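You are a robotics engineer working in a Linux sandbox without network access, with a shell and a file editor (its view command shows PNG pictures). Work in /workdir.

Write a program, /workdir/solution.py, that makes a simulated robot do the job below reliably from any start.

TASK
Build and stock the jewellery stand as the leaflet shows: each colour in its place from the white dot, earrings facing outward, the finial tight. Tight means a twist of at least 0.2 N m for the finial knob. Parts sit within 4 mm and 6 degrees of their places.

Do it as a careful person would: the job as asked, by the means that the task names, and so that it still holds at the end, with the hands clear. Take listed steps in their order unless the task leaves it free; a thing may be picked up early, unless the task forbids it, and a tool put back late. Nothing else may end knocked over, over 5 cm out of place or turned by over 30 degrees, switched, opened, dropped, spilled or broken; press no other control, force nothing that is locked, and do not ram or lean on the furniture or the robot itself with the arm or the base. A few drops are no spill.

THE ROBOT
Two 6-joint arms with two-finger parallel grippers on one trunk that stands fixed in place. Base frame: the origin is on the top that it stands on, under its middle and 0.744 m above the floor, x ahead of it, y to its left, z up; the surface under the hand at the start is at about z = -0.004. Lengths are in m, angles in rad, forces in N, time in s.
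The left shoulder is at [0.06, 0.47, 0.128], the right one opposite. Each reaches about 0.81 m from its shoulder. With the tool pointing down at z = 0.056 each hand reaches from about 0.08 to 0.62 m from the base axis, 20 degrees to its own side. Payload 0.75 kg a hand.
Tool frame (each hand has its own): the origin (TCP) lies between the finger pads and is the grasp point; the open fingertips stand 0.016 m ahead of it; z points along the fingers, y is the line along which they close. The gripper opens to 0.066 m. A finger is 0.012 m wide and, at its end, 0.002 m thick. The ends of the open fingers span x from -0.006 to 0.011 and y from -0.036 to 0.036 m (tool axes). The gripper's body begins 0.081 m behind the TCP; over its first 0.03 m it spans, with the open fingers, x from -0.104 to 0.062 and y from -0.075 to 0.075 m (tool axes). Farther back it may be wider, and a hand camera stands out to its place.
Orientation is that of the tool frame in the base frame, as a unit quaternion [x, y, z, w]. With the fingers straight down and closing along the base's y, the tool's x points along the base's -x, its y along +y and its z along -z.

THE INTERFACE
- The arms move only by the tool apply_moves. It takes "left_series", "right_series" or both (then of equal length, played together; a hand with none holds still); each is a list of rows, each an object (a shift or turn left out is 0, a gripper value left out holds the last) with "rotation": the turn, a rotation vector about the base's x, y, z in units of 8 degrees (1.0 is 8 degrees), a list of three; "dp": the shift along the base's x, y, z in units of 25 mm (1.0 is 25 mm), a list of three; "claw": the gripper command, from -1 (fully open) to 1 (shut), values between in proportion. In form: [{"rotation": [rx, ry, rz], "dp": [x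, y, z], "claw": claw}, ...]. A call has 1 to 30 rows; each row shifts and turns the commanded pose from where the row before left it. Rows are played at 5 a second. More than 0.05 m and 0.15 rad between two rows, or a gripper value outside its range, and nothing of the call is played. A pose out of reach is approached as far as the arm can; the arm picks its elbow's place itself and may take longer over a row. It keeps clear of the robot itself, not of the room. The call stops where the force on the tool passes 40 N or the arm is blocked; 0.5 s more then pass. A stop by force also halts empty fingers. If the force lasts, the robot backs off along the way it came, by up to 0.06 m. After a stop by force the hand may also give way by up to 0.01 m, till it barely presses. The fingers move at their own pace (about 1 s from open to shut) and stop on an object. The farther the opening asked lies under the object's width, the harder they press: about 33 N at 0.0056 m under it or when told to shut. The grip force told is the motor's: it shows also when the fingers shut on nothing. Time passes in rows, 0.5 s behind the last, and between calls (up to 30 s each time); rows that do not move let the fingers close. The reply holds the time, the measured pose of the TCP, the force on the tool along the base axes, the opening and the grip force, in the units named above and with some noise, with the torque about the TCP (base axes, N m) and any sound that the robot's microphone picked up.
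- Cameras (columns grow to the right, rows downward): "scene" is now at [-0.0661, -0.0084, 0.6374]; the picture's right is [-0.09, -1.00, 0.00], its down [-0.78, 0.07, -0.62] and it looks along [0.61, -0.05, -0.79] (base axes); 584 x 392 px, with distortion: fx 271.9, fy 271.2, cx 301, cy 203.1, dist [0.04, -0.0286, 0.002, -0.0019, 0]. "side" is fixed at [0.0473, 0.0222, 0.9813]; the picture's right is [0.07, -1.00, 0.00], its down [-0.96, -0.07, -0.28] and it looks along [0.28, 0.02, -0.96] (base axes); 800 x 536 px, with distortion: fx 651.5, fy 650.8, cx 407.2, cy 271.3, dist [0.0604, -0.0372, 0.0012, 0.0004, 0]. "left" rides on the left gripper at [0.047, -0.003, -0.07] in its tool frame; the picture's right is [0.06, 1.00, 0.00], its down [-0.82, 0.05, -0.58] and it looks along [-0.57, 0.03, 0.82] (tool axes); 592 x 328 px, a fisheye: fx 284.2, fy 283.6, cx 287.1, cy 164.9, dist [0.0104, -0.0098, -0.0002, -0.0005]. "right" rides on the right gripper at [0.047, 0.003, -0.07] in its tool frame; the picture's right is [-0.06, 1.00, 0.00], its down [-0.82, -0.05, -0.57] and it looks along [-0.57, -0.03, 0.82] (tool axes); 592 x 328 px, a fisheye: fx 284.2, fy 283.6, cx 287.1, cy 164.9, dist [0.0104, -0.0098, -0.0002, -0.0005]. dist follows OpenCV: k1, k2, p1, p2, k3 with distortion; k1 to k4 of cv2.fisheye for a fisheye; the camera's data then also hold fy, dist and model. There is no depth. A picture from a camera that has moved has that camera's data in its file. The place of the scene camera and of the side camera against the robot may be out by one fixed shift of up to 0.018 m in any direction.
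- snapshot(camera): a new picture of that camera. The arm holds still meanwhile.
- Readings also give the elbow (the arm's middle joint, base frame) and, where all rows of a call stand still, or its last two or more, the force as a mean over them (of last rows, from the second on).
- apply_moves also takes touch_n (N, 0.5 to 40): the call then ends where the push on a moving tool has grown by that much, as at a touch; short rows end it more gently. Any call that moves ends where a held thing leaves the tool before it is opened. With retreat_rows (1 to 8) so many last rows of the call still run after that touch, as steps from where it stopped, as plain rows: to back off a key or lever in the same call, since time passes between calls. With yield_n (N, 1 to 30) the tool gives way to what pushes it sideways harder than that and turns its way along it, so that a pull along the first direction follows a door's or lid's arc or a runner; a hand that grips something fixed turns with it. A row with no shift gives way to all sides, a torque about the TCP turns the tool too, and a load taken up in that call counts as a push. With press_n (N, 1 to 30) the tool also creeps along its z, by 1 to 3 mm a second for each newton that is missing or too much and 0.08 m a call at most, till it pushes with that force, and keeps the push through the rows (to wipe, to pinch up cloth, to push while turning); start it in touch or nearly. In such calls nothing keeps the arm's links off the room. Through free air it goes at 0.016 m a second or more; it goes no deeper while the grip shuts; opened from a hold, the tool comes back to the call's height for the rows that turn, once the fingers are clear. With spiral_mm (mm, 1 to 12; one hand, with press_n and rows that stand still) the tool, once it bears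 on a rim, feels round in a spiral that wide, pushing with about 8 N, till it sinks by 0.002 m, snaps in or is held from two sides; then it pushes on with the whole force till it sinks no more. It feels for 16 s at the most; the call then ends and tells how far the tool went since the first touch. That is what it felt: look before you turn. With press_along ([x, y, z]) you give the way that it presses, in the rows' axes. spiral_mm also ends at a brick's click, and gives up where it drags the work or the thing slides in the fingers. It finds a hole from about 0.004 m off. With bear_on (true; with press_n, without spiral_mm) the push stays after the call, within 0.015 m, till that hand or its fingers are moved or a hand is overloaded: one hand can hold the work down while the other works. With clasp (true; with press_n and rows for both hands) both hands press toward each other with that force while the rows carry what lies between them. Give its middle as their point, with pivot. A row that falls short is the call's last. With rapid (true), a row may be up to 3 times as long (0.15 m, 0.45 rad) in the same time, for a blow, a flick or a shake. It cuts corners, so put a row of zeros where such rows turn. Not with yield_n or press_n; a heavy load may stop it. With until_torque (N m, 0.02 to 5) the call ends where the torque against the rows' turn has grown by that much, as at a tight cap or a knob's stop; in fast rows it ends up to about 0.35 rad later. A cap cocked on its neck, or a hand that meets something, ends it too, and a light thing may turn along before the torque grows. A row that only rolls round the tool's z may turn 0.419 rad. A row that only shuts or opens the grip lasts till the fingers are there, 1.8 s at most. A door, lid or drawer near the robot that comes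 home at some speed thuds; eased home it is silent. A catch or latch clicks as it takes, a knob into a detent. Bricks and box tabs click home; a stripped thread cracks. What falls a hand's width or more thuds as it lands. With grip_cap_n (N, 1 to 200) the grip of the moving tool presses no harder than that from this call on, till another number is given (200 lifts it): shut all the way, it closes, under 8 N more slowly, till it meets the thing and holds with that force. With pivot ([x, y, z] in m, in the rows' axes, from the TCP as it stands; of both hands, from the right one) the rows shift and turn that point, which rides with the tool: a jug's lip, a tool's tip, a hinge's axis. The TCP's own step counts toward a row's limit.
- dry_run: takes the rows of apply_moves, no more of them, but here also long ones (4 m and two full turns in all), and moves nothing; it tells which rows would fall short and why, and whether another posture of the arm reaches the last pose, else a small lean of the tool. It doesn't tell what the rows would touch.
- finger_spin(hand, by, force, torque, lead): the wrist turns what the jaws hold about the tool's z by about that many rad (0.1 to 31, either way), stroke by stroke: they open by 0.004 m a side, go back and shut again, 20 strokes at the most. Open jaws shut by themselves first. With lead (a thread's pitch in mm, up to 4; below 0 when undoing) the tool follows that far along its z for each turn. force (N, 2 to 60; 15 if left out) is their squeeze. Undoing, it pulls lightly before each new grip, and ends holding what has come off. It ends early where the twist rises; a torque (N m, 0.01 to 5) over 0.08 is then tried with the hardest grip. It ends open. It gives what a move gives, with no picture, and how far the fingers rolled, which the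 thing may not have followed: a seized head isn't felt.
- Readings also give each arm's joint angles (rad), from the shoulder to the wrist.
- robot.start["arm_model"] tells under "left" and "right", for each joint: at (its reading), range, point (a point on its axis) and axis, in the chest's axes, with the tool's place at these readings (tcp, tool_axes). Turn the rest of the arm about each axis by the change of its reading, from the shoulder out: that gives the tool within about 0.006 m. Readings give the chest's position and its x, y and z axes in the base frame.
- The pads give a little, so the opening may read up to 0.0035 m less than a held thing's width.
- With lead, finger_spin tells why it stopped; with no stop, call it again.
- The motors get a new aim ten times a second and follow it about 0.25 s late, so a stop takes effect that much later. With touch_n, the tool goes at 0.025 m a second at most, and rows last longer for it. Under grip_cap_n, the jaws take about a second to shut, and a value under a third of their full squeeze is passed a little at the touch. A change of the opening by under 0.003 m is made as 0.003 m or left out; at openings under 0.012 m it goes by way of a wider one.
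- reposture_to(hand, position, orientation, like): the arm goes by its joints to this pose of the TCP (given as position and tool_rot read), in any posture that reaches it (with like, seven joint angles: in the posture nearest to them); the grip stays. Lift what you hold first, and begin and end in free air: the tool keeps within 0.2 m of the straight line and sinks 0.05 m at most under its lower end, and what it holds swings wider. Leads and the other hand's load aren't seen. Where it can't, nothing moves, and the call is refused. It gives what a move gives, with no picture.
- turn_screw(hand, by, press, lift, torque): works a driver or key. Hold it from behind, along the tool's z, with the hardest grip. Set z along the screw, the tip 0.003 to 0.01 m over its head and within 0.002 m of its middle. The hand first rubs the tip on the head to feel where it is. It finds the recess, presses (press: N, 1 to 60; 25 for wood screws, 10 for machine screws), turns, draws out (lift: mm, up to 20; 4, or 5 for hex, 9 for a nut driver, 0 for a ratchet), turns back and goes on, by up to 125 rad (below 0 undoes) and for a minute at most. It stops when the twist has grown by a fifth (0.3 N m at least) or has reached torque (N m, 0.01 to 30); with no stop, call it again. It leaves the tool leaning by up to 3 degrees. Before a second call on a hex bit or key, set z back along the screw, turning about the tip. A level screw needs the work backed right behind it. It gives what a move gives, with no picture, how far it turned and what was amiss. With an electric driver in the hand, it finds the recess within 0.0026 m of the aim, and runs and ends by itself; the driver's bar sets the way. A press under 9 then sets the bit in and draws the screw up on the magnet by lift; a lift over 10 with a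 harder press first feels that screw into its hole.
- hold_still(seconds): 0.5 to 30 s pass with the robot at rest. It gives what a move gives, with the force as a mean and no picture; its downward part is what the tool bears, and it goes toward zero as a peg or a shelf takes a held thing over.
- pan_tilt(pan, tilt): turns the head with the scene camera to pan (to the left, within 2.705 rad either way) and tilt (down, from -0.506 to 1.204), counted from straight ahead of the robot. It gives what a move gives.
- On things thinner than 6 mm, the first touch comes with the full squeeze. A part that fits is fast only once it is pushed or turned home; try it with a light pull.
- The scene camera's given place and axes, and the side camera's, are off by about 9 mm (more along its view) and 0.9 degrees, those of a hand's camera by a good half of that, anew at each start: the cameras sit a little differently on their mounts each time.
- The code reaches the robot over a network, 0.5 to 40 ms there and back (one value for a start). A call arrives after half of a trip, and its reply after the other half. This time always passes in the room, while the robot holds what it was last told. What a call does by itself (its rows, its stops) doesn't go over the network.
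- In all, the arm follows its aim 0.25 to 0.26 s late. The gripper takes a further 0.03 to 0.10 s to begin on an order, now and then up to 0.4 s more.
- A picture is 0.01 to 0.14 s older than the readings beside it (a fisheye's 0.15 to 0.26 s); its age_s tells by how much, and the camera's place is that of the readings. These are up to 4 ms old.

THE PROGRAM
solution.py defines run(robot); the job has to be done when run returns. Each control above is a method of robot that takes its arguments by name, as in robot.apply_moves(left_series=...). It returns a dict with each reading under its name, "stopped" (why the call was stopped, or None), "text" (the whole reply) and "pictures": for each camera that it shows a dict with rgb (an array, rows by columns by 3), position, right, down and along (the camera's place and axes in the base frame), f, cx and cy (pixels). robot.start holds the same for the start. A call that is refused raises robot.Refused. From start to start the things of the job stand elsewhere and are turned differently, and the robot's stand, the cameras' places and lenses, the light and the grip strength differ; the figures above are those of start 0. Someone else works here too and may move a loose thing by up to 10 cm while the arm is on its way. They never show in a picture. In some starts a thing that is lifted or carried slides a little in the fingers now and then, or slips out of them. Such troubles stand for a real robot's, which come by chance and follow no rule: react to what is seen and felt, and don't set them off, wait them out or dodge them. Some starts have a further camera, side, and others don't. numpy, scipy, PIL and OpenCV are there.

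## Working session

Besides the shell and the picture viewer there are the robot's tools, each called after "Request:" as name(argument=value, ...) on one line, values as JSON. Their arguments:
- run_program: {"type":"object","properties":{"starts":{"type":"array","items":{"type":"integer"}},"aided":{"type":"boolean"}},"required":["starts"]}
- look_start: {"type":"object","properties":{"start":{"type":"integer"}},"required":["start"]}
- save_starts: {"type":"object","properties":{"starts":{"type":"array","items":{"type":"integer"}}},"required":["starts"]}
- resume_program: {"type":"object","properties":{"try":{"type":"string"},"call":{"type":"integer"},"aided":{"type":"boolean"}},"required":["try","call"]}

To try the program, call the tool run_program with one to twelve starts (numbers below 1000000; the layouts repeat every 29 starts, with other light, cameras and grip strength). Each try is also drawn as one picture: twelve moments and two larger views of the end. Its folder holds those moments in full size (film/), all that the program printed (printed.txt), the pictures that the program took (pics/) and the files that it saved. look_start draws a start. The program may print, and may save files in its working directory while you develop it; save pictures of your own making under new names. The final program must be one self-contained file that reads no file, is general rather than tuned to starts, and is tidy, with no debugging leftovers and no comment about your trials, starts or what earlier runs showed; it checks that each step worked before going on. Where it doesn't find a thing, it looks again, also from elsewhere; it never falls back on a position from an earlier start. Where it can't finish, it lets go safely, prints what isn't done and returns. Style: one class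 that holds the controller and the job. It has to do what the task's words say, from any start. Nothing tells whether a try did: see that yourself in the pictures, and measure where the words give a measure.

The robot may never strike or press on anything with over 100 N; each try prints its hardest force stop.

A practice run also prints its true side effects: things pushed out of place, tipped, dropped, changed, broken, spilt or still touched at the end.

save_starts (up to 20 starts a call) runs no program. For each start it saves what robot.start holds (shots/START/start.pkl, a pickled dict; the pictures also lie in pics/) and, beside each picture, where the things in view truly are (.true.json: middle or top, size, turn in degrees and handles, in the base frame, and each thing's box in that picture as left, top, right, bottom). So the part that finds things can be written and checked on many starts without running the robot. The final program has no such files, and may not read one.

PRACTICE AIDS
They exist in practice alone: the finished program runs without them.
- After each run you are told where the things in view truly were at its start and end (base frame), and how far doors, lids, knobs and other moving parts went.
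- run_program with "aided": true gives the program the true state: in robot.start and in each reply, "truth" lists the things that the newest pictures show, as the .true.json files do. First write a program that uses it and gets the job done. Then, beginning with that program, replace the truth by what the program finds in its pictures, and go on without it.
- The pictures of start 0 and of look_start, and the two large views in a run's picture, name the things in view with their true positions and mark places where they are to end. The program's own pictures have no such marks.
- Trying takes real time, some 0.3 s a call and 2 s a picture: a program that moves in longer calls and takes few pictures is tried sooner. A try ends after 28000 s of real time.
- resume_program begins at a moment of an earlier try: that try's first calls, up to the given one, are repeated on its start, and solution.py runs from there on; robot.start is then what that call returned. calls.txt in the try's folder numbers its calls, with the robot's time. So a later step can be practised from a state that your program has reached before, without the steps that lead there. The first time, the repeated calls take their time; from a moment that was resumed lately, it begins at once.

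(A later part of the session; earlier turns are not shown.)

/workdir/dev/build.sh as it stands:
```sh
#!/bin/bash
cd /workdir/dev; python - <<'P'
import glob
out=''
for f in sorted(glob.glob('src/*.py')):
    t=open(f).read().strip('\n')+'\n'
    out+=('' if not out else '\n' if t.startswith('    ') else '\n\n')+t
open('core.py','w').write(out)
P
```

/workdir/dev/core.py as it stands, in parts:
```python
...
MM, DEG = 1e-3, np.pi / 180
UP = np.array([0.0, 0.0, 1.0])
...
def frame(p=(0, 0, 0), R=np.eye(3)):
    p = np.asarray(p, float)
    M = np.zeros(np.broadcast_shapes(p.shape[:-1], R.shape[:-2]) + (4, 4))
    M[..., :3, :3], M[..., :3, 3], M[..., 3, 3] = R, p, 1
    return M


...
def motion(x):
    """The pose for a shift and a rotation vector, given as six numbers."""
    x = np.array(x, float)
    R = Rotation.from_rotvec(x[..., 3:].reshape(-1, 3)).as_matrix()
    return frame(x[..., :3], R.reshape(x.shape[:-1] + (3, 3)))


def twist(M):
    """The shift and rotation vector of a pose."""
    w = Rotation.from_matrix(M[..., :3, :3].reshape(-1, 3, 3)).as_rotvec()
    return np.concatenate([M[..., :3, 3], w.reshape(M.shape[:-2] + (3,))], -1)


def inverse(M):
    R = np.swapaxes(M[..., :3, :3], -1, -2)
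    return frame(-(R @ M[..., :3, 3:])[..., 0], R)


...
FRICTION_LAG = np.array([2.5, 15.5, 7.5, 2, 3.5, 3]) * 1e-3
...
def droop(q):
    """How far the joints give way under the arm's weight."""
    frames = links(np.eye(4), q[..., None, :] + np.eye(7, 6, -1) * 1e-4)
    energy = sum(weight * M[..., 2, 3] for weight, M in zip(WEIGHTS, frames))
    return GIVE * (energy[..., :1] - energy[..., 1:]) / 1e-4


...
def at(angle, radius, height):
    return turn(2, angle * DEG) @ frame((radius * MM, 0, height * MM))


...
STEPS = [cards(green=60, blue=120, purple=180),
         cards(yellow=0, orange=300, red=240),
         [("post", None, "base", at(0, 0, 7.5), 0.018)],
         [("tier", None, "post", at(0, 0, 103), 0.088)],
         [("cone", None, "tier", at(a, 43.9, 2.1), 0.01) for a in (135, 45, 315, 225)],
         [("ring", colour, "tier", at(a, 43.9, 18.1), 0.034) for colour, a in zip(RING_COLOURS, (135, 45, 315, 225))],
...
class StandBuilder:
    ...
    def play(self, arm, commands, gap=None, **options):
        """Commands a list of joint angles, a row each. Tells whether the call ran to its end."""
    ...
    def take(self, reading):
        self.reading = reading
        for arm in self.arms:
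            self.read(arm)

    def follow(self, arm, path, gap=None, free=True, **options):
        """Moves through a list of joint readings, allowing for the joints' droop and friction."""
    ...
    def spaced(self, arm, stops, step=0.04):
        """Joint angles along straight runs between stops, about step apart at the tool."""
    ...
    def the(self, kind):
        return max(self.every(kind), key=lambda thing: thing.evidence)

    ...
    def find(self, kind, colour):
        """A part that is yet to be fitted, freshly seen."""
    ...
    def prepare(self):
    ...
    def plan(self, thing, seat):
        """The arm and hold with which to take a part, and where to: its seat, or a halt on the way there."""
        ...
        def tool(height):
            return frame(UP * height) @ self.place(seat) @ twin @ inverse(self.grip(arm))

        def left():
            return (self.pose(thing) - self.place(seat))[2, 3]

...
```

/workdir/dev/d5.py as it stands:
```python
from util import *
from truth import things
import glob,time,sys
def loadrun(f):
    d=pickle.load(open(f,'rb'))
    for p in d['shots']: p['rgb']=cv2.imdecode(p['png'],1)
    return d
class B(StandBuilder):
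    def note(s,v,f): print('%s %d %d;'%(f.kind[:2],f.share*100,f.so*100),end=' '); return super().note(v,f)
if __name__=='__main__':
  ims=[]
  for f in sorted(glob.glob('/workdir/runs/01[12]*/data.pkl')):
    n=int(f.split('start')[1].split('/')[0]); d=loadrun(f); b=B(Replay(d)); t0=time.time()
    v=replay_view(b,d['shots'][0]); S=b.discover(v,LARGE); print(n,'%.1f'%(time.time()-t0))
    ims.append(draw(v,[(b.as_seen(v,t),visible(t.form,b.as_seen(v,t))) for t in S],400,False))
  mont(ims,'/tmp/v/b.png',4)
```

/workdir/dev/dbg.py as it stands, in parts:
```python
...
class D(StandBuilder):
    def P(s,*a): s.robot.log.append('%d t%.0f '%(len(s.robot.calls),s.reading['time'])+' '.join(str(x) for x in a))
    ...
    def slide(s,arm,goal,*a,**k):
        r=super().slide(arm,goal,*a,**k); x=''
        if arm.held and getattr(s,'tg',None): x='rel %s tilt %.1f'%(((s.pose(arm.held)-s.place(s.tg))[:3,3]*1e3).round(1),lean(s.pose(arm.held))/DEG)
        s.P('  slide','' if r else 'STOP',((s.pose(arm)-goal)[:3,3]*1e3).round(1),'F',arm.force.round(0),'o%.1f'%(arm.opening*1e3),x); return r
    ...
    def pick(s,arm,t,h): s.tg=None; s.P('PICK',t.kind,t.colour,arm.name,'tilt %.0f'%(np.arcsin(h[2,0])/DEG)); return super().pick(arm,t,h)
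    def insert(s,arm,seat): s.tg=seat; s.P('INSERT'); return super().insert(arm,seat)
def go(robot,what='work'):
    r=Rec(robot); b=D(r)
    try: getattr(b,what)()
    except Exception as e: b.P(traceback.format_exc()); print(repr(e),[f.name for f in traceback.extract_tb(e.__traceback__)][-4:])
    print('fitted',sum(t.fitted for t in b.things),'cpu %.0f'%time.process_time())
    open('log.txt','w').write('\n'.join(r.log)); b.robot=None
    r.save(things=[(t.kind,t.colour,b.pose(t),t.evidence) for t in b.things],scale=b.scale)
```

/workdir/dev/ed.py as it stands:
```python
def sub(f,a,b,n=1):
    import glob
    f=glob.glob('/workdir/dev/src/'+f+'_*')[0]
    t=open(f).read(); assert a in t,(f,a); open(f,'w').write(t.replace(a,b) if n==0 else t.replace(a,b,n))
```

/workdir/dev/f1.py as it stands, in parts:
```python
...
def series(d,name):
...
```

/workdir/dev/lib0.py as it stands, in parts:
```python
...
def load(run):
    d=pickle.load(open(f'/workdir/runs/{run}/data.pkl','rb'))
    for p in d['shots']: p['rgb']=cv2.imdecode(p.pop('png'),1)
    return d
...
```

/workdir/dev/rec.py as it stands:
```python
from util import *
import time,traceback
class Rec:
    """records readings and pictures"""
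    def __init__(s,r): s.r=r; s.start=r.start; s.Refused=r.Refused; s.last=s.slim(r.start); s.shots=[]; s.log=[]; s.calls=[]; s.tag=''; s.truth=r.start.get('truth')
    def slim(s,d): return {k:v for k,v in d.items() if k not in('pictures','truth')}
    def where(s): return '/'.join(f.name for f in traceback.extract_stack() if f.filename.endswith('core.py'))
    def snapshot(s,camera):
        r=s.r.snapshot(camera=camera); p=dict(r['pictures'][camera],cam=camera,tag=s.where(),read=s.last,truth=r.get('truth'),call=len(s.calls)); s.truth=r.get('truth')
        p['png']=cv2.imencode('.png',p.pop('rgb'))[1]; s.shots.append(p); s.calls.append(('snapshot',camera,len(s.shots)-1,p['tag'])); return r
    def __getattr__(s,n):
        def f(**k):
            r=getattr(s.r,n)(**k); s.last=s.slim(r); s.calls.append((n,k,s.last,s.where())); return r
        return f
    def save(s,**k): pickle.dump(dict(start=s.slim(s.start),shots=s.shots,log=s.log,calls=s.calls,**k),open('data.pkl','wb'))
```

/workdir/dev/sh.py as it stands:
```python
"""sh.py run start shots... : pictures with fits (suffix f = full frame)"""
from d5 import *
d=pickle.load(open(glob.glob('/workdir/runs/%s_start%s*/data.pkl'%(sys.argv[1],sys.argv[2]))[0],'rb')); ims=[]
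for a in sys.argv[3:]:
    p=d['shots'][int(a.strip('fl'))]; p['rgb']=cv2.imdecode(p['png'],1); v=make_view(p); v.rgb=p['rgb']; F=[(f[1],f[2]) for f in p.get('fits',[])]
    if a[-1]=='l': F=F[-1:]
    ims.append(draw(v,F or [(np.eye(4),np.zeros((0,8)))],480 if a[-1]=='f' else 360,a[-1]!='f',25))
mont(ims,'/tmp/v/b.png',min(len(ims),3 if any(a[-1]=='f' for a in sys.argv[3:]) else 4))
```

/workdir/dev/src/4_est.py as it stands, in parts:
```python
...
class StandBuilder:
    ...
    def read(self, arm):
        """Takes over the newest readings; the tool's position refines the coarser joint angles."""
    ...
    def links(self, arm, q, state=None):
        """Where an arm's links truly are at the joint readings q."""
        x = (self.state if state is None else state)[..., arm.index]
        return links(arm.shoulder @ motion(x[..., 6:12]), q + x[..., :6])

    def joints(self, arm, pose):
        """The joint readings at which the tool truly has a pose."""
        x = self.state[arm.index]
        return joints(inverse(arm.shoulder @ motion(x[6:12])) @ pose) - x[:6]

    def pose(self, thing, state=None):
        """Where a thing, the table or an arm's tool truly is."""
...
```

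```bash
cd /workdir/dev && python - <<'E'
from util import *
np.set_printoptions(precision=0,formatter=dict(float=lambda x:'%3.0f'%x))
O=pickle.load(open('/workdir/runs/016_start0/o.pkl','rb'))
for (t0,c0,L0),(t,c,L) in list(zip(O[-1:]+O,O))[:34]:
    E=(c+droop(L)-L)*1e3
    print(t[0],*['|%4.0f %s'%((c-c0)[j]*1e3,E[[0,1,2,4],j]) for j in (0,1,2,4)])
E
```

```text
t |  86 [ -8  -5  -5  -5] | 422 [ -7 -12 -12 -12] |-305 [ 44  52  52  52] |-170 [-26 -26 -26 -26]
s | -14 [ -4  -4  -4  -4] |  34 [ -5  -7  -7  -7] |  19 [ 53  52  52  52] | -11 [-27 -27 -27 -27]
s |  -7 [ -3  -2  -2  -2] | -34 [-38 -35 -35 -35] |  23 [ 39  35  35  35] | -12 [-21 -18 -18 -18]
s | -11 [-10  -9  -9  -9] | -40 [-39 -35 -35 -35] | -15 [ 33  33  33  33] | -12 [-20 -17 -17 -17]
s |  13 [ -5  -5  -5  -5] |  38 [ -2  -2  -2  -2] |  23 [ 42  41  41  41] | -15 [-19 -19 -19 -19]
s |  13 [ -6  -6  -6  -6] | -34 [-36 -36 -36 -36] |  17 [ 47  47  47  47] | -15 [-20 -20 -20 -20]
s | -14 [ -9  -9  -9  -9] |  38 [  1   0   0   0] | -17 [ 29  29  29  29] |   9 [-11 -11 -11 -11]
s |   8 [ -2  -4  -4  -4] | -35 [-35 -35 -35 -35] |  16 [ 41  38  38  38] |  11 [-14 -14 -14 -14]
s |   7 [ -2  -3  -3  -3] |  34 [ -2  -2  -2  -2] |  16 [ 33  33  33  33] |  15 [ -6  -7  -7  -7]
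s |  -9 [ -8  -8  -8  -8] |  35 [  7   7   7   7] |  16 [ 26  26  26  26] |  10 [ -1  -1  -2  -2]
s |  10 [ -3  -3  -3  -3] |  32 [  3   2   2   2] | -20 [ 24  25  25  25] |   8 [ -8  -8  -8  -8]
s |  -6 [ -9  -9  -9  -9] | -38 [-36 -36 -36 -36] |  17 [ 40  40  40  40] |   9 [ -9 -10 -11 -11]
s | -15 [ -9  -7  -7  -7] | -39 [-41 -39 -39 -39] |  19 [ 43  39  39  39] |  11 [-12 -12 -12 -12]
s |   5 [ -1  -2  -2  -2] | -34 [-34 -34 -34 -34] |  25 [ 31  31  31  31] | -15 [-13 -13 -13 -13]
s |  -7 [ -5  -5  -5  -5] | -37 [-39 -33 -33 -33] |  19 [ 35  28  28  28] |  13 [-11 -11 -11 -11]
s |  -1 [ -7  -7  -7  -7] |  -1 [-34 -34 -34 -34] |  -1 [ 27  27  27  27] |  -1 [-12 -12 -12 -12]
s |   1 [ -6  -6  -6  -6] |  -1 [-31 -31 -31 -31] |  -6 [ 18  18  18  18] |   1 [ -5  -5  -5  -5]
s |  -5 [ -7  -7  -7  -7] |   2 [-29 -29 -29 -29] |  -1 [ 21  22  22  22] |  -1 [ -6  -6  -6  -6]
s |   2 [ -4  -4  -4  -4] |  -5 [-34 -34 -34 -34] |  -3 [ 27  27  27  27] |  -4 [-14 -14 -14 -14]
s |  -2 [ -3  -3  -3  -3] |   3 [-31 -31 -31 -31] |  -0 [ 27  27  27  27] |   2 [-12 -12 -12 -12]
s |  -3 [ -5  -5  -5  -5] |   3 [-28 -28 -28 -28] |   0 [ 27  27  27  27] |   0 [-12 -12 -12 -12]
s |   0 [ -5  -5  -5  -5] |  -1 [-29 -29 -29 -29] |   4 [ 29  29  29  29] |   1 [ -9  -9  -9  -9]
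s |   4 [ -1  -1  -1  -1] |  -0 [-29 -29 -29 -29] |  -2 [ 27  27  27  27] |  -1 [-10 -10 -10 -10]
t | 431 [  1  -2  -2  -2] |-668 [-26 -23 -23 -23] | 752 [ 18  13  13  13] |-103 [ -8  -7  -7  -7]
s |   8 [ -1  -2  -2  -2] |  39 [  4   3   3   3] | -22 [  2   3   3   3] | -15 [ -5  -3  -3  -3]
s | -13 [ -5  -3  -3  -3] | -34 [-24 -22 -22 -22] | -24 [ -1  -1  -1  -1] |  10 [  4   5   5   5]
s |  14 [ -4  -6  -6  -6] | -38 [-27 -26 -26 -26] | -17 [  3   4   4   4] | -11 [ -6  -6  -6  -6]
s |  13 [ -3  -5  -5  -5] | -35 [-23 -23 -23 -23] | -24 [  1   3   3   3] | -17 [ -6  -7  -7  -7]
s |  -9 [ -9  -8  -8  -8] |  34 [  1  -2  -2  -2] |  23 [ 16  16  16  16] |  10 [  1   1   1   1]
s |   9 [ -4  -4  -4  -4] | -41 [-26 -24 -24 -24] |  17 [ 20  17  17  17] |  -7 [ -6  -6  -6  -6]
s |  -8 [-10 -11 -11 -11] | -36 [-20 -20 -20 -20] | -18 [  1   4   4   4] |  12 [ -0  -1  -1  -1]
s |   9 [ -4  -5  -5  -5] |  32 [  2   2   2   2] | -21 [  5   5   5   5] |  -8 [ -9  -7  -7  -7]
s |  -8 [ -5  -5  -5  -5] |  35 [  6   5   5   5] | -21 [  1   2   2   2] |  -7 [ -7  -6  -6  -6]
s |  12 [  3   3   3   3] |  39 [  7   5   5   5] | -18 [  1   3   3   3] |  15 [  3   2   2   2]
```

```bash
cd /workdir && awk '/PICK card purple/,/PICK card yellow/' runs/015_start0/log.txt | cut -d' ' -f3- | tail -21 | grep -E "see|F.*[5-9]\.\] o|1[0-9]\.\] o";  awk '/PICK cone/,/PICK ring red/' runs/015_start0/log.txt | cut -d' ' -f3- | awk '/INSERT/{f=1} /PICK/{f=0;print} f' | grep -vE "rel.* (1[2-9]|3[5-9]|4[0-9])\.[0-9 ]*\] tilt|fingers|INSERT" | cut -c1-100 | head -64
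```

```text
  see base 0.68 len620 sur2.1  [ 0.  -0.5 -1.3 -0.1  0.2 -0.1] #55
  see card 0.80 len202 sur1.2  [ 0.5 -0.4  0.2  0.1 -0.5 -0. ] #55
  see base 0.24 len587 sur3.0 BAD [ 0.6  0.4  0.1 -0.  -0.   0.1] #56
  see card 0.77 len197 sur0.9  [-0.3  0.4  0.4  0.3  0.3 -0. ] #56
  slide  [ 0.  -0.   2.5] F [ 2. -2.  8.] o2.5 rel [ 0.4 -0.4 10.3] tilt 0.4
  slide  [ 0.2 -1.7  6.9] F [ 1. -2.  9.] o2.5 rel [ 1.  -2.8  3.9] tilt 1.1
  slide  [-0.1 -1.4  7.9] F [ 1. -3. 11.] o2.5 rel [ 1.4 -5.  -0.1] tilt 2.0
  slide  [0.1 0.  0. ] F [ 0. -3.  7.] o2.5 rel [ 1.5 -5.  -0.1] tilt 2.0
  see card 0.06 len245 sur0.9 BAD [-0.   0.2 -0.  -0.8  0.   0.1] #57
  see card 0.83 len172 sur1.1  [-0.1 -0.3 -0.2  0.2  0.  -0.1] #58
PICK cone None left tilt -10
  see tier 0.78 len523 sur4.1  [-1.6  1.3 -1.7 -0.  -0.2  0.1] #97
  see cone 0.78 len239 sur0.5  [-0.1  0.3 -0.   0.3  0.5 -0. ] #97
  see tier 0.68 len603 sur2.9  [ 0.  -0.2  1.   0.3 -0.4  0.1] #98
  see cone 0.71 len235 sur0.9  [-0.1 -0.1 -0.1  0.3  0.2  0. ] #98
  slide  [ 0.5  1.5 -2.9] F [ 4. -5.  1.] o13.7 rel [0.5 1.6 9.9] tilt 0.1
  slide  [-0.9 -0.6 -2. ] F [ 3. -5.  1.] o13.7 rel [-1.  -0.5 10.9] tilt 0.2
  slide  [-0.2  0.  -0.3] F [ 1. -1.  2.] o13.7 rel [-0.2 -0.1  2.6] tilt 0.5
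  slide  [2.1 0.2 2.8] F [ 3. -0. 12.] o13.7 rel [ 2.1 -0.  -0.2] tilt 0.8
  slide  [ 1.   0.3 -0. ] F [ 3. -0. 10.] o13.7 rel [ 3.2  0.2 -0.3] tilt 1.1
  slide  [ 0.4  0.6 -0.5] F [-0. -0. -3.] o28.8 
  see cone 0.58 len297 sur3.0  [-0.9  0.5  1.7  0.5 -1.   0.1] #99
PICK cone None left tilt -0
  see tier 0.46 len391 sur3.4  [ 0.8 -1.1 -1.1 -0.2  0.1 -0. ] #104
  see cone 0.57 len223 sur0.7  [ 0.6 -0.1 -0.1 -0.  -0.5 -0. ] #104
  slide  [ 0.4  0.6 -7.5] F [ 4. -6.  1.] o13.7 rel [0.4 0.9 7.3] tilt 0.3
  slide  [-0.7  0.5 -3.9] F [ 5. -7.  1.] o13.7 rel [-0.8  0.7 10.9] tilt 0.3
  see tier 0.58 len275 sur1.6  [ 0.2 -0.   0.6  0.2 -0.1  0. ] #105
  see cone 0.57 len226 sur0.7  [ 0.  -0.1  0.2  0.1 -0.1 -0. ] #105
  slide  [ 0.1  0.9 -1.7] F [ 6. -8.  2.] o13.7 rel [-0.1  1.  11.2] tilt 0.3
  slide  [ 0.3  0.5 -2.2] F [ 6. -8.  2.] o13.7 rel [ 0.1  0.5 10.7] tilt 0.3
  slide  [-0.6 -0.2  0.2] F [ 4. -6.  2.] o13.7 rel [-0.5 -0.2  3. ] tilt 0.3
  slide  [ 0.5 -0.   3.9] F [-0.  1.  1.] o13.7 rel [ 0.1 -0.5  0.8] tilt 0.9
  slide  [ 0.2 -0.2  0.1] F [ 6. -8.  4.] o13.7 rel [ 0.4 -0.8  0.9] tilt 1.0
  slide  [ 0.  -0.   3.8] F [-6.  7. -4.] o28.4 
  see cone 0.58 len267 sur0.4  [ 0.1 -0.1  0.2  0.2  0.  -0. ] #106
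PICK cone None right tilt -20
  see tier 0.62 len394 sur1.6  [ 0.9  0.2  0.4 -0.  -0.1 -0.2] #111
  see cone 0.75 len236 sur1.4  [ 0.8 -0.1  0.3 -0.6 -1.3 -0.2] #111
  see tier 0.67 len533 sur1.8  [ 0.1  0.   0.7 -0.1  0.2 -0. ] #112
  see cone 0.76 len234 sur0.6  [-0.2 -0.   0.1  0.   0.1  0. ] #112
  slide  [ 0.9  0.5 -1.3] F [5. 8. 2.] o13.7 rel [ 1.   0.4 11.5] tilt 0.2
  slide  [-0.1 -0.5 -3.9] F [5. 9. 2.] o13.7 rel [-0.3 -0.7  9. ] tilt 0.5
  slide  [ 0.5 -0.4  0.1] F [4. 8. 2.] o13.7 rel [ 0.5 -0.5  2.9] tilt 0.3
  slide  [0.3 1.  3.1] F [2. 6. 5.] o13.7 rel [0.9 0.7 0.1] tilt 0.1
  slide  [ 0.1 -0.5  0.3] F [-3. -4. -3.] o13.7 rel [1.  0.1 0.4] tilt 0.1
  slide  [0.8 0.5 2.6] F [-4. -9. -4.] o28.8 
  see cone 0.66 len293 sur1.4  [-0.5  0.3  0.8 -0.2 -0.2  0.1] #113
PICK cone None right tilt 40
  see tier 0.63 len329 sur2.5  [-1.1  0.4  0.5  0.   0.   0.1] #118
  see cone 0.66 len127 sur0.8  [-0.   0.8  0.1  0.5  0.1  0. ] #118
  see tier 0.67 len554 sur1.5  [ 0.1  0.  -0.5 -0.   0.  -0. ] #119
  see cone 0.66 len132 sur0.8  [-0.1 -0.7  0.1 -0.7  0.1  0. ] #119
  slide  [ 0.7 -0.2 -0.9] F [ 1.  5. -0.] o13.7 rel [ 0.6 -0.3 11.8] tilt 0.5
  slide  [ 0.7  0.8 -3. ] F [ 3. 10.  1.] o13.7 rel [0.8 0.8 9.8] tilt 0.3
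  slide  [ 0.7 -0.4 -2.7] F [-0. -1. -4.] o13.7 rel [ 0.8 -0.6 10.2] tilt 0.6
  slide  [-0.3  0.8  1.4] F [ 2.  3. -1.] o13.7 rel [-0.3  0.9  4.3] tilt 0.2
  slide  [-0.5  1.3  3.2] F [2. 4. 3.] o13.7 rel [-0.8  2.4  0.2] tilt 0.6
  slide  [0.1 0.1 0.2] F [1. 2. 1.] o13.7 rel [-0.8  2.6  0.4] tilt 0.8
  slide  [-0.3  0.8 -2.9] F [ 0. -1. -3.] o28.4 
  see cone 0.69 len246 sur1.0  [ 0.3 -0.3  0.3 -0.2 -0.1 -0.1] #120
PICK ring yellow right tilt -0
  see ring 0.62 len431 sur1.2  [ 0.9  0.3  0.   0.4 -0.7  0. ] #125
  slide  [ 1.2 -0.1  2.6] F [0. 2. 2.] o22.0 rel [ 1.3 -0.2  7.6] tilt 0.2
  slide  [ 1.2 -0.6  1.2] F [1. 2. 2.] o22.0 rel [ 1.2 -0.6  6.2] tilt 0.1
  slide  [ 1.1 -0.6  0.1] F [0. 0. 2.] o22.0 rel [ 1.1 -0.7  5.1] tilt 0.1
  slide  [ 0.9 -0.8 -0.2] F [-0. -4.  0.] o22.0 rel [ 0.9 -0.8  4.7] tilt 0.1
  see ring 0.62 len420 sur1.4  [-0.3 -0.2 -0.1  0.7 -1.1 -0. ] #126
  slide  [ 0.   0.4 -2.5] F [ 2.  9. -1.] o22.0 rel [0.  0.4 0.5] tilt 0.2
  slide  [-0.2 -1.4 -2.2] F [ 2.  8. -0.] o22.0 rel [-0.2 -1.4  0.7] tilt 0.2
  slide  [-0.1 -1.4 -1.4] F [-0. -1. -3.] o22.0 rel [-0.1 -1.5  1.6] tilt 0.3
  slide  [-0.1 -1.3 -1.4] F [-0. -0. -3.] o22.0 rel [-0.1 -1.4  1.6] tilt 0.3
  slide  [0.3 2.4 7.4] F [ 1.  2. 13.] o22.0 rel [0.3 2.7 0.4] tilt 0.8
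  slide  [-0.1  1.9  3.4] F [0. 1. 2.] o22.0 rel [0.2 4.7 0.4] tilt 1.3
```

```bash
cd /workdir/dev && cat > f3.py <<'E'
from f1 import *
from scipy.optimize import least_squares
for f,name in (('015_start0','left'),('015_start0','right'),('015_start21','left')):
    d=pickle.load(open('/workdir/runs/%s/data.pkl'%f,'rb')); a,S=series(d,name); S=[s for s in S if 'travel' not in s[3]][1:]; I=inverse(a.shoulder)
    M=np.array([s[0][-1] for s in S]); Q=np.array([s[2] for s in S]); F=np.array([s[4][name+'_wrist_force'] for s in S]); T=np.array([s[4][name+'_moment'] for s in S])
    L=links(a.shoulder,Q); tau=np.stack([np.einsum('ni,ni->n',L[j][:,:3,AXES[j]],np.cross(L[-1][:,:3,3]-L[j][:,:3,3],F)+T) for j in range(6)],1); G=droop(Q)
    def res(x): return ((joints(I@frame(M[:,:3,3]+x[:3],motion(x[:6])[:3,:3]@M[:,:3,:3]))-Q+G*x[6:12]+tau*x[12:18])*1e3)
    r=least_squares(lambda x:np.r_[res(x).ravel(),x[6:12]-1],np.r_[np.zeros(6),np.ones(6),GIVE],loss='soft_l1')
    print(f,name[0],len(S),'off',(r.x[:6]*1e3).round(1),'g',r.x[7:11].round(2),'compl',(r.x[12:]*1e3).round(1),'sd',res(r.x).std(0).round(1),'tau sd',tau.std(0))
print(S[5][4]['text'])
E
OPENBLAS_NUM_THREADS=1 python f3.py
```

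```text
015_start0 l 271 off [ 5.9 -3.8  1.4 -7.8 -7.9 -0.5] g [ 0.77  3.35  3.71 10.18] compl [ 3.   7.3  2.9  0.1 -0.6 17.6] sd [ 3.8 13.9  9.7  5.   6.1  5.5] tau sd [0.29 1.34 1.34 0.12 0.75 0.02]
015_start0 r 103 off [-1.  -2.1 -2.9 -7.8  4.5  2.8] g [ 1.29 -0.03 -1.97 -2.89] compl [ 2.6  7.   3.9 -5.2  0.1 15.1] sd [ 3.8 15.8  8.1  5.4  6.5  8. ] tau sd [0.42 1.17 1.51 0.17 1.06 0.03]
015_start21 l 219 off [ 2.4 -4.   1.4 -8.4 -5.9 -0.9] g [ 0.96  4.    0.87 17.13] compl [ 1.9  8.7  5.   7.8 -2.5  9.8] sd [ 2.9 14.1  5.4  4.   5.7  4.6] tau sd [0.27 1.54 1.6  0.13 0.78 0.02]
time: 231.6
left_position: [0.3102, 0.2259, 0.0613]
left_tool_rot: [0.6, 0.799, 0.036, 0.004]
left_wrist_force: [2.4, -4.0, -1.6]
left_moment: [-0.02, -0.08, -0.01]
left_opening: 0.0166
left_gripper_force: 0.1
left_joint angles: [0.815, 0.12, 0.0, 2.005, -0.086, 1.023, -0.429]
left_elbow: [0.125, 0.401, 0.4192]
right_position: [0.2649, -0.4909, 0.3444]
right_tool_rot: [0.051, 0.994, -0.009, 0.101]
right_wrist_force: [0.3, 0.2, -3.5]
right_moment: [-0.03, -0.15, -0.03]
right_opening: 0.0659
right_gripper_force: 0.0
right_joint angles: [-0.094, -0.553, 0.0, 1.691, -0.009, 1.799, 0.005]
right_elbow: [-0.0461, -0.46, 0.4149]
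left joints allow a turn about the tool's z of: [2.618, -3.491]
chest position: [-0.0002, 0.0, 0.1279]
chest axes: [[1.0, 0.0, 0.0], [0.0, 1.0, 0.0], [0.0, 0.0, 1.0]]
head pan, tilt: [0.0, 0.922]
```

```bash
cd /workdir/dev && python - <<'E'
from ed import sub
sub('5','''        commands, last = [], arm.q
        for q in path:
            arm.lag, last = np.clip(arm.lag + (q - last) / 0.002, -1, 1), q
            commands.append(q - droop(q) + arm.lag * FRICTION_LAG)
        arrived = self.play(arm, commands + commands[-1:], gap, **options)''','''        commands, last, lag = [], arm.q, 0
        for q in path:
            lag, last = np.clip(lag + (q - last) / 0.0015, -1, 1), q
            commands.append(q - droop(q) + lag * FRICTION_LAG)
        arrived = self.play(arm, commands + commands[-1:] * 3, gap, **options)''')
sub('5','max(0.4, arm.unsure * 0.7)','max(0.3, arm.unsure * 0.7)')
sub('5','arm.command, arm.lag, arm.unsure = arm.q.copy(), np.zeros(6), 1','arm.command, arm.unsure = arm.q.copy(), 1')
sub('4',' lag=np.zeros(6),','')
sub('5','''        if not self.follow(arm, self.spaced(arm, stops), gap):''','''        *path, before, _ = arm.q, *self.spaced(arm, stops)
        if not self.follow(arm, path[1:] + [goal + (before - goal) * rest for rest in (1, 0.4, 0.1, 0)], gap):''')
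sub('3z','"card": (52, 3, 12)','"card": (56.5, 3, 12)')
sub('3z','at(a, 71.9, 10.5)','at(a, 71.9, 10.2)')
sub('3z','at(0, 0, 7.5)','at(0, 0, 6.5)')
sub('3z','43.9, 2.1)','43.9, 1.3)')
sub('3z','43.9, 18.1)','43.9, 17.4)')
sub('3z','at(0, 0, 165)','at(0, 0, 164.4)')
sub('7','''        for _ in range(4):
            if not self.slide(arm, goal, 0.006):''','''        for _ in range(3):
            if not self.slide(arm, goal, 0.005):''')
sub('7','< 0.7 * MM:','< 0.9 * MM:')
sub('7','''tool(depth - 0.007), 0.002, free=False)
            if left() < depth - 0.004 or''','''tool(depth - 0.006), 0.002, free=False)
            if left() < depth - 0.003 or''')
sub('7','''        for press in (0.003, 0.008, 0.015):
            self.slide(arm, frame(-UP * (left() + press)) @ self.pose(arm), 0.003, free=False)
            if left() < 0.0015:
                break
''','''        home = goal = frame(-UP * left()) @ self.pose(arm)
        for press in (0.002, 0.005, 0.009, 0.014, 0.02):
            self.slide(arm, frame(-UP * press) @ goal, 0.003, free=False)
            if left() < 0.0012:
                break
            goal = goal @ motion(0.7 * twist(inverse(frame(-UP * left()) @ self.pose(arm)) @ home))
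''')
E
./build.sh; python - <<'E'
t=open('dbg.py').read()
t=t.replace('''def go(robot,what='work'):
    r=Rec(robot); b=D(r)
''','''    def keep(s,tag):
        r=s.robot; pickle.dump({k:v for k,v in s.__dict__.items() if k not in('robot','reading')},open('state_%d.pkl'%len(r.calls),'wb')); s.P('STATE',tag)
    def fit_part(s,*a): s.keep(a[:2]); return super().fit_part(*a)
def go(robot,what='work',cls=None,state=None):
    r=Rec(robot); cls=cls or D
    if state: b=cls.__new__(cls); b.__dict__.update(pickle.load(open('/workdir/runs/'+state,'rb'))); b.robot=r; b.reading=robot.start if 'time' in robot.start else robot.hold_still(seconds=.5)
    else: b=cls(r)
''')
open('dbg.py','w').write(t)
E
cd ..; cat > solution.py <<'E'
import os; os.environ['OPENBLAS_NUM_THREADS']='1'
import sys; sys.path.insert(0,'/workdir/dev')
from dbg import *
class X(D):
    def work(s):
        s.prepare()
        for st in (STEPS[0],STEPS[2],STEPS[3],STEPS[6]):
            for p in st: s.fit_part(*p)
        seat=Record(parent=s.the('post'),place=at(0,0,191),depth=.009); s.tg=seat
        th=s.find('finial',None); arm,hold,tg=s.plan(th,seat); s.pick(arm,th,hold); s.take(s.robot.hold_still(seconds=.5)); s.keep('finial')
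def run(robot): go(robot,cls=X)
E
```

```text
(no output)
```

Request:
run_program(starts=[21,17], aided=true)

```text
start 21: the program ran to its end; ended at 275 s after 107 calls; force stops 0; side effects: none; picture: runs/017_start21/film.png
truly, at the start (base frame, m): jewellery stand base middle [0.266, 0.015, 0.012], turned 92.0 degrees; stand post middle [0.303, -0.179, 0.095], turned 96.0 degrees; ring tier middle [0.423, 0.235, 0.029], turned -70.0 degrees; header sign middle [0.418, 0.115, 0.011], turned 38.0 degrees; ring cone middle [0.493, -0.335, 0.023], turned -94.0 degrees; resin ring middle [0.448, 0.043, 0.004], turned 174.0 degrees; ring cone middle [0.331, -0.28, 0.023], turned 20.0 degrees; resin ring middle [0.414, -0.41, 0.004], turned 23.0 degrees; ring cone middle [0.382, -0.121, 0.023], turned 156.0 degrees; resin ring middle [0.13, -0.301, 0.004], turned 12.0 degrees; ring cone middle [0.358, -0.219, 0.023], turned 116.0 degrees; resin ring middle [0.536, -0.209, 0.004], turned 119.0 degrees; drop earring card middle [0.285, 0.293, 0.032], turned -72.0 degrees; drop earring card middle [0.262, 0.214, 0.032], turned -72.0 degrees; drop earring card middle [0.221, 0.345, 0.032], turned -72.0 degrees; drop earring card middle [0.306, 0.227, 0.032], turned -72.0 degrees
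truly, at the end (base frame, m): jewellery stand base middle [0.266, 0.015, 0.012], turned 92.0 degrees; stand post middle [0.303, -0.179, 0.095], turned 96.0 degrees; ring tier middle [0.423, 0.235, 0.029], turned -70.0 degrees; header sign middle [0.418, 0.115, 0.011], turned 38.0 degrees; ring cone middle [0.493, -0.335, 0.023], turned -94.0 degrees; resin ring middle [0.448, 0.043, 0.004], turned 174.0 degrees; ring cone middle [0.331, -0.28, 0.023], turned 20.0 degrees; resin ring middle [0.414, -0.41, 0.004], turned 23.0 degrees; ring cone middle [0.382, -0.121, 0.023], turned 156.0 degrees; resin ring middle [0.13, -0.301, 0.004], turned 12.0 degrees; ring cone middle [0.358, -0.219, 0.023], turned 116.0 degrees; resin ring middle [0.536, -0.209, 0.004], turned 119.0 degrees; drop earring card middle [0.285, 0.293, 0.032], turned -72.0 degrees; drop earring card middle [0.262, 0.214, 0.032], turned -72.0 degrees; drop earring card middle [0.221, 0.345, 0.032], turned -72.0 degrees; drop earring card middle [0.306, 0.227, 0.032], turned -72.0 degrees
Unfinished('it is not where it was seen') ['fit_part', 'fit_part', 'pick', 'pick']
fitted 0 cpu 46

start 17: the program ran to its end; ended at 523 s after 275 calls; force stops 0; side effects: js finial is still touched; picture: runs/017_start17/film.png
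truly, at the start (base frame, m): jewellery stand base middle [0.23, 0.054, 0.01], turned 80.0 degrees; stand post middle [0.364, 0.076, 0.092], turned -81.0 degrees; ring tier middle [0.373, 0.275, 0.027], turned 153.0 degrees; header sign middle [0.363, -0.072, 0.01], turned -96.0 degrees; ring cone middle [0.47, -0.243, 0.021], turned -62.0 degrees; resin ring middle [0.423, -0.262, 0.002], turned -88.0 degrees; ring cone middle [0.172, -0.235, 0.021], turned 95.0 degrees; resin ring middle [0.086, -0.154, 0.002], turned 92.0 degrees; ring cone middle [0.419, -0.304, 0.021], turned -107.0 degrees; resin ring middle [0.445, -0.047, 0.002], turned -97.0 degrees; ring cone middle [0.164, -0.108, 0.021], turned -120.0 degrees; resin ring middle [0.22, -0.126, 0.002], turned 72.0 degrees; drop earring card middle [0.204, 0.284, 0.031], turned -91.0 degrees; drop earring card middle [0.157, 0.218, 0.031], turned -91.0 degrees; drop earring card middle [0.161, 0.352, 0.031], turned -91.0 degrees; drop earring card middle [0.202, 0.216, 0.031], turned -91.0 degrees
truly, at the end (base frame, m): jewellery stand base middle [0.23, 0.054, 0.01], turned 80.0 degrees; stand post middle [0.23, 0.054, 0.097], turned -100.0 degrees; ring tier middle [0.23, 0.053, 0.129], turned -100.0 degrees; header sign middle [0.231, 0.054, 0.17], turned -101.0 degrees; ring cone middle [0.47, -0.243, 0.021], turned -62.0 degrees; resin ring middle [0.423, -0.262, 0.002], turned -88.0 degrees; ring cone middle [0.172, -0.235, 0.021], turned 95.0 degrees; resin ring middle [0.086, -0.154, 0.002], turned 92.0 degrees; ring cone middle [0.419, -0.304, 0.021], turned -107.0 degrees; resin ring middle [0.445, -0.047, 0.002], turned -97.0 degrees; ring cone middle [0.164, -0.108, 0.021], turned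 -120.0 degrees; resin ring middle [0.22, -0.126, 0.002], turned 72.0 degrees; drop earring card middle [0.204, 0.284, 0.031], turned -91.0 degrees; drop earring card middle [0.157, 0.218, 0.031], turned -91.0 degrees; drop earring card middle [0.161, 0.352, 0.031], turned -91.0 degrees; drop earring card middle [0.178, 0.099, 0.035], turned -130.0 degrees
fitted 6 cpu 40
```

```bash
cd /workdir; cat > dev/sm.py <<'E'
import re,sys,glob
for f in sorted(glob.glob('/workdir/runs/%s*/log.txt'%sys.argv[1])):
    print('==',f.split('/')[3]); t=open(f).read()
    for blk in t.split('PICK')[1:]:
        l=blk.split('\n'); ins=blk.split('INSERT')[-1]; F=[float(x) for x in re.findall(r'(-?\d+)\.\] o',ins)] or [0]
        print(l[0].replace(' None','').replace('tilt ',''),'o'+''.join(re.findall(r'fingers (\S+)',blk)[:1]),'sl',ins.count('slide'),'F%.0f'%max(F),' '.join('%s%s/%s'%x for x in re.findall(r'see (\w\w)\w* 0.(\d\d) \S+ sur(\d+)',blk))[:90])
    if 'Traceback' in t: print(t.strip().split('\n')[-1])
E
python dev/sm.py 017; grep STATE runs/017_start*/log.txt | grep finial; tail -3 runs/017_start21/calls.txt | cut -c1-200; awk '/PICK card green/,/PICK card blue/' runs/017_start21/log.txt | cut -d' ' -f3-
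```

```text
== 017_start17
 card green left -0 o2.6 sl 7 F9 ca75/1 ca75/0 ca75/0 ba82/1 ca76/1 ba78/0 ca74/0 ca72/3 ca80/1
 card blue left -0 o2.6 sl 25 F10 ca81/0 ca81/0 ca79/0 ba75/1 ca70/0 ba68/0 ca59/1 ba67/1 ca73/1 ca75/1 ca79/0
 card purple left -0 o2.6 sl 10 F10 ca79/0 ca79/1 ca68/0 ba72/0 ca69/1 ba67/0 ca63/1 ca16/2 po60/0
 post left -10 o10.1 sl 8 F7 po71/0 po64/0 po61/1 ba71/0 po66/1 ba73/0 po71/0 po78/0 ti78/0
 tier left -0 o22.9 sl 10 F3 ti76/1 ti64/1 ti62/0 po00/0 ti75/1 po00/0 ti75/0 ti55/1 si92/1
 sign right -20 o19.4 sl 10 F4 si92/1 si86/1 si81/2 po00/0 si79/0 po00/0 si86/1 si91/0
 finial right -20 o23.8 sl 4 F2 fi74/1 fi66/2 fi69/1
== 017_start21
 card green left -0 o sl 1 F0 ca72/5
',t.kind,t.colour,arm.name,'%.0f'%(np.arcsin(h[2,0])/DEG)); return super().pick(arm,t,h) o sl 0 F0 
core.Unfinished: it is not where it was seen
runs/017_start17/log.txt:275 t522 STATE finial
105 273.8 s apply_moves
106 273.8 s snapshot
107 275.2 s apply_moves
PICK card green left tilt -0
  see card 0.72 len162 sur5.0 BAD [-0.4  1.4 -1.3 -1.4  0.  -0.2] #46
  slide  [-0.4  0.3 -0.6] F [ 4. -5.  0.] o16.6 
Traceback (most recent call last):
File "/workdir/dev/dbg.py", line 25, in go
  try: getattr(b,what)()
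       ~~~~~~~~~~~~~~~^^
File "solution.py", line 8, in work
  for p in st: s.fit_part(*p)
               ~~~~~~~~~~^^^^
File "/workdir/dev/dbg.py", line 20, in fit_part
  def fit_part(s,*a): s.keep(a[:2]); return super().fit_part(*a)
                                            ~~~~~~~~~~~~~~~~^^^^
File "/workdir/dev/core.py", line 1268, in fit_part
  self.pick(arm, thing, hold)
  ~~~~~~~~~^^^^^^^^^^^^^^^^^^
File "/workdir/dev/dbg.py", line 16, in pick
  def pick(s,arm,t,h): s.tg=None; s.P('PICK',t.kind,t.colour,arm.name,'tilt %.0f'%(np.arcsin(h[2,0])/DEG)); return super().pick(arm,t,h)
                                                                                                                   ~~~~~~~~~~~~^^^^^^^^^
File "/workdir/dev/core.py", line 1199, in pick
  raise Unfinished("it is not where it was seen")
is not where it was seen
```

```bash
cd /workdir && awk '/PICK card blue/,/PICK post/' runs/017_start17/log.txt | cut -d' ' -f3- | grep -E "rel|see" | cut -c1-90 | sed -n '4,62p' | grep -vE "rel.* (1[6-9]|2[0-9])\.[0-9 ]*\] tilt"; cd dev; n=$(grep "card 0.16" ../runs/017_start17/log.txt | sed 's/.*#//'); python sh.py 017 17 $((n-10))l $((n-9))l $((n-8))l $((n-7))l $((n-2))l $((n-1))l ${n}l $((n-1))
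```

```text
  see base 0.75 len661 sur1.0  [-0.1  0.6 -0.4  0.  -0.   0. ] #48
  see card 0.70 len184 sur0.6  [-0.5 -0.4  0.1 -0.3  0.2  0.1] #48
  see base 0.68 len627 sur0.8  [ 0.1  0.   0.1 -0.1 -0.   0.1] #49
  see card 0.59 len190 sur1.6  [-1.4 -0.6  0.  -0.7  1.1 -0.1] #49
  slide  [-0.1  0.4 -2.9] F [ 2. -7.  0.] o2.6 rel [-0.1  0.9 14.3] tilt 0.4
  slide  [-0.2 -0.8 -1.7] F [ 2. -6. -0.] o2.6 rel [-0.3 -0.8 15.4] tilt 0.1
  slide  [ 1.   0.2 -1.4] F [ 1. -4. -1.] o2.6 rel [ 1.3  0.4 15.7] tilt 0.4
  slide  [0.5 0.4 3.2] F [ 0. -1.  5.] o2.6 rel [ 0.8  0.6 11.3] tilt 0.3
  slide  [-0.5  1.6 -2.3] F [-0.  0. -3.] o2.6 rel [ 0.1  2.6 13. ] tilt 0.5
  slide  [-0.3  1.1 -1.7] F [-0.  0. -4.] o2.6 rel [-0.5  1.5 15.4] tilt 0.3
  slide  [-0.1  0.2  3.3] F [-0.  1.  4.] o2.6 rel [-0.1  0.1 11.4] tilt 0.1
  slide  [-0.  -0.  -0.7] F [-0.  1. -3.] o2.6 rel [-0.2  0.4 14.7] tilt 0.2
  slide  [-0.3 -0.5  3.6] F [-0. -1.  7.] o2.6 rel [-0.7 -0.6 11.7] tilt 0.5
  slide  [ 0.1  0.3 -0.9] F [-0.  1. -3.] o2.6 rel [-0.8  0.1 14.8] tilt 0.2
  slide  [0.4 0.4 3.9] F [-0.  1.  7.] o2.6 rel [ 0.7 -0.7 12. ] tilt 0.4
  slide  [ 0.1  0.3 -0.7] F [-0.  1. -3.] o2.6 rel [ 0.6 -0.  15.3] tilt 0.1
  see base 0.67 len629 sur1.3  [ 0.2 -0.1  0.1 -0.1 -0.   0. ] #50
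  see card 0.73 len184 sur1.5  [ 1.4  0.5  0.4  0.4 -1.  -0.1] #50
  slide  [-0.2 -0.2  0.3] F [-0. -1.  2.] o2.6 rel [0.5 0.6 8.4] tilt 0.2
  slide  [ 0.1 -0.8  2.9] F [ 0. -3. 10.] o2.6 rel [ 0.6 -0.5  0.9] tilt 0.3
  slide  [ 0.2  0.  -0. ] F [ 0. -0.  5.] o2.6 rel [ 0.8 -0.5  0.8] tilt 0.3
  see card 0.75 len201 sur1.1  [ 0.3 -0.1  0.6  0.2  0.7  0.2] #51
  see card 0.79 len156 sur0.9  [-0.3 -0.2  0.1  0.1 -0.1 -0. ] #52
  see card 0.79 len258 sur0.6  [-0.2  0.2 -0.   0.3  0.1  0.1] #53
  see card 0.79 len226 sur1.5  [-0.1 -0.1  0.   0.2  0.1  0. ] #54
  see card 0.68 len261 sur0.8  [-0.   0.1  0.   0.  -0.  -0.1] #55
  see base 0.72 len628 sur0.3  [-0.1 -0.1 -0.1  0.  -0.   0. ] #56
  see card 0.69 len196 sur1.7  [-3.2 -0.8 -0.1 -0.5  2.7  0.3] #56
  see base 0.67 len620 sur0.6  [ 0.1 -0.   0.1  0.  -0.  -0. ] #57
  see card 0.63 len193 sur1.1  [-1.1 -0.3  0.  -0.4  0.8 -0. ] #57
  slide  [-0.5 -0.8  2.7] F [ 0. -4.  9.] o2.6 rel [-0.6 -1.3 10.8] tilt 0.5
  slide  [-0.4 -2.3  8.5] F [ 1. -3. 10.] o2.6 rel [-0.7 -4.6  6.5] tilt 1.4
  slide  [ 0.2 -0.2  7.1] F [ 1. -2. 10.] o2.6 rel [ 0.2 -0.1  2.1] tilt 0.7
  slide  [ 0.4 -1.7 10.2] F [-3.  7.  8.] o2.6 rel [-0.1 -2.9  1.1] tilt 1.0
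  slide  [ 0.1 -0.1  0.7] F [-1.  3.  6.] o2.6 rel [-0.  -2.9  1.9] tilt 1.0
  see card 0.16 len249 sur2.2 BAD [ 0.  -0.3  0.   2.1  0.  -0. ] #58
  see post 0.60 len493 sur0.9  [ 1.7  0.3  0.1 -0.1  0.   1.2] #59
```

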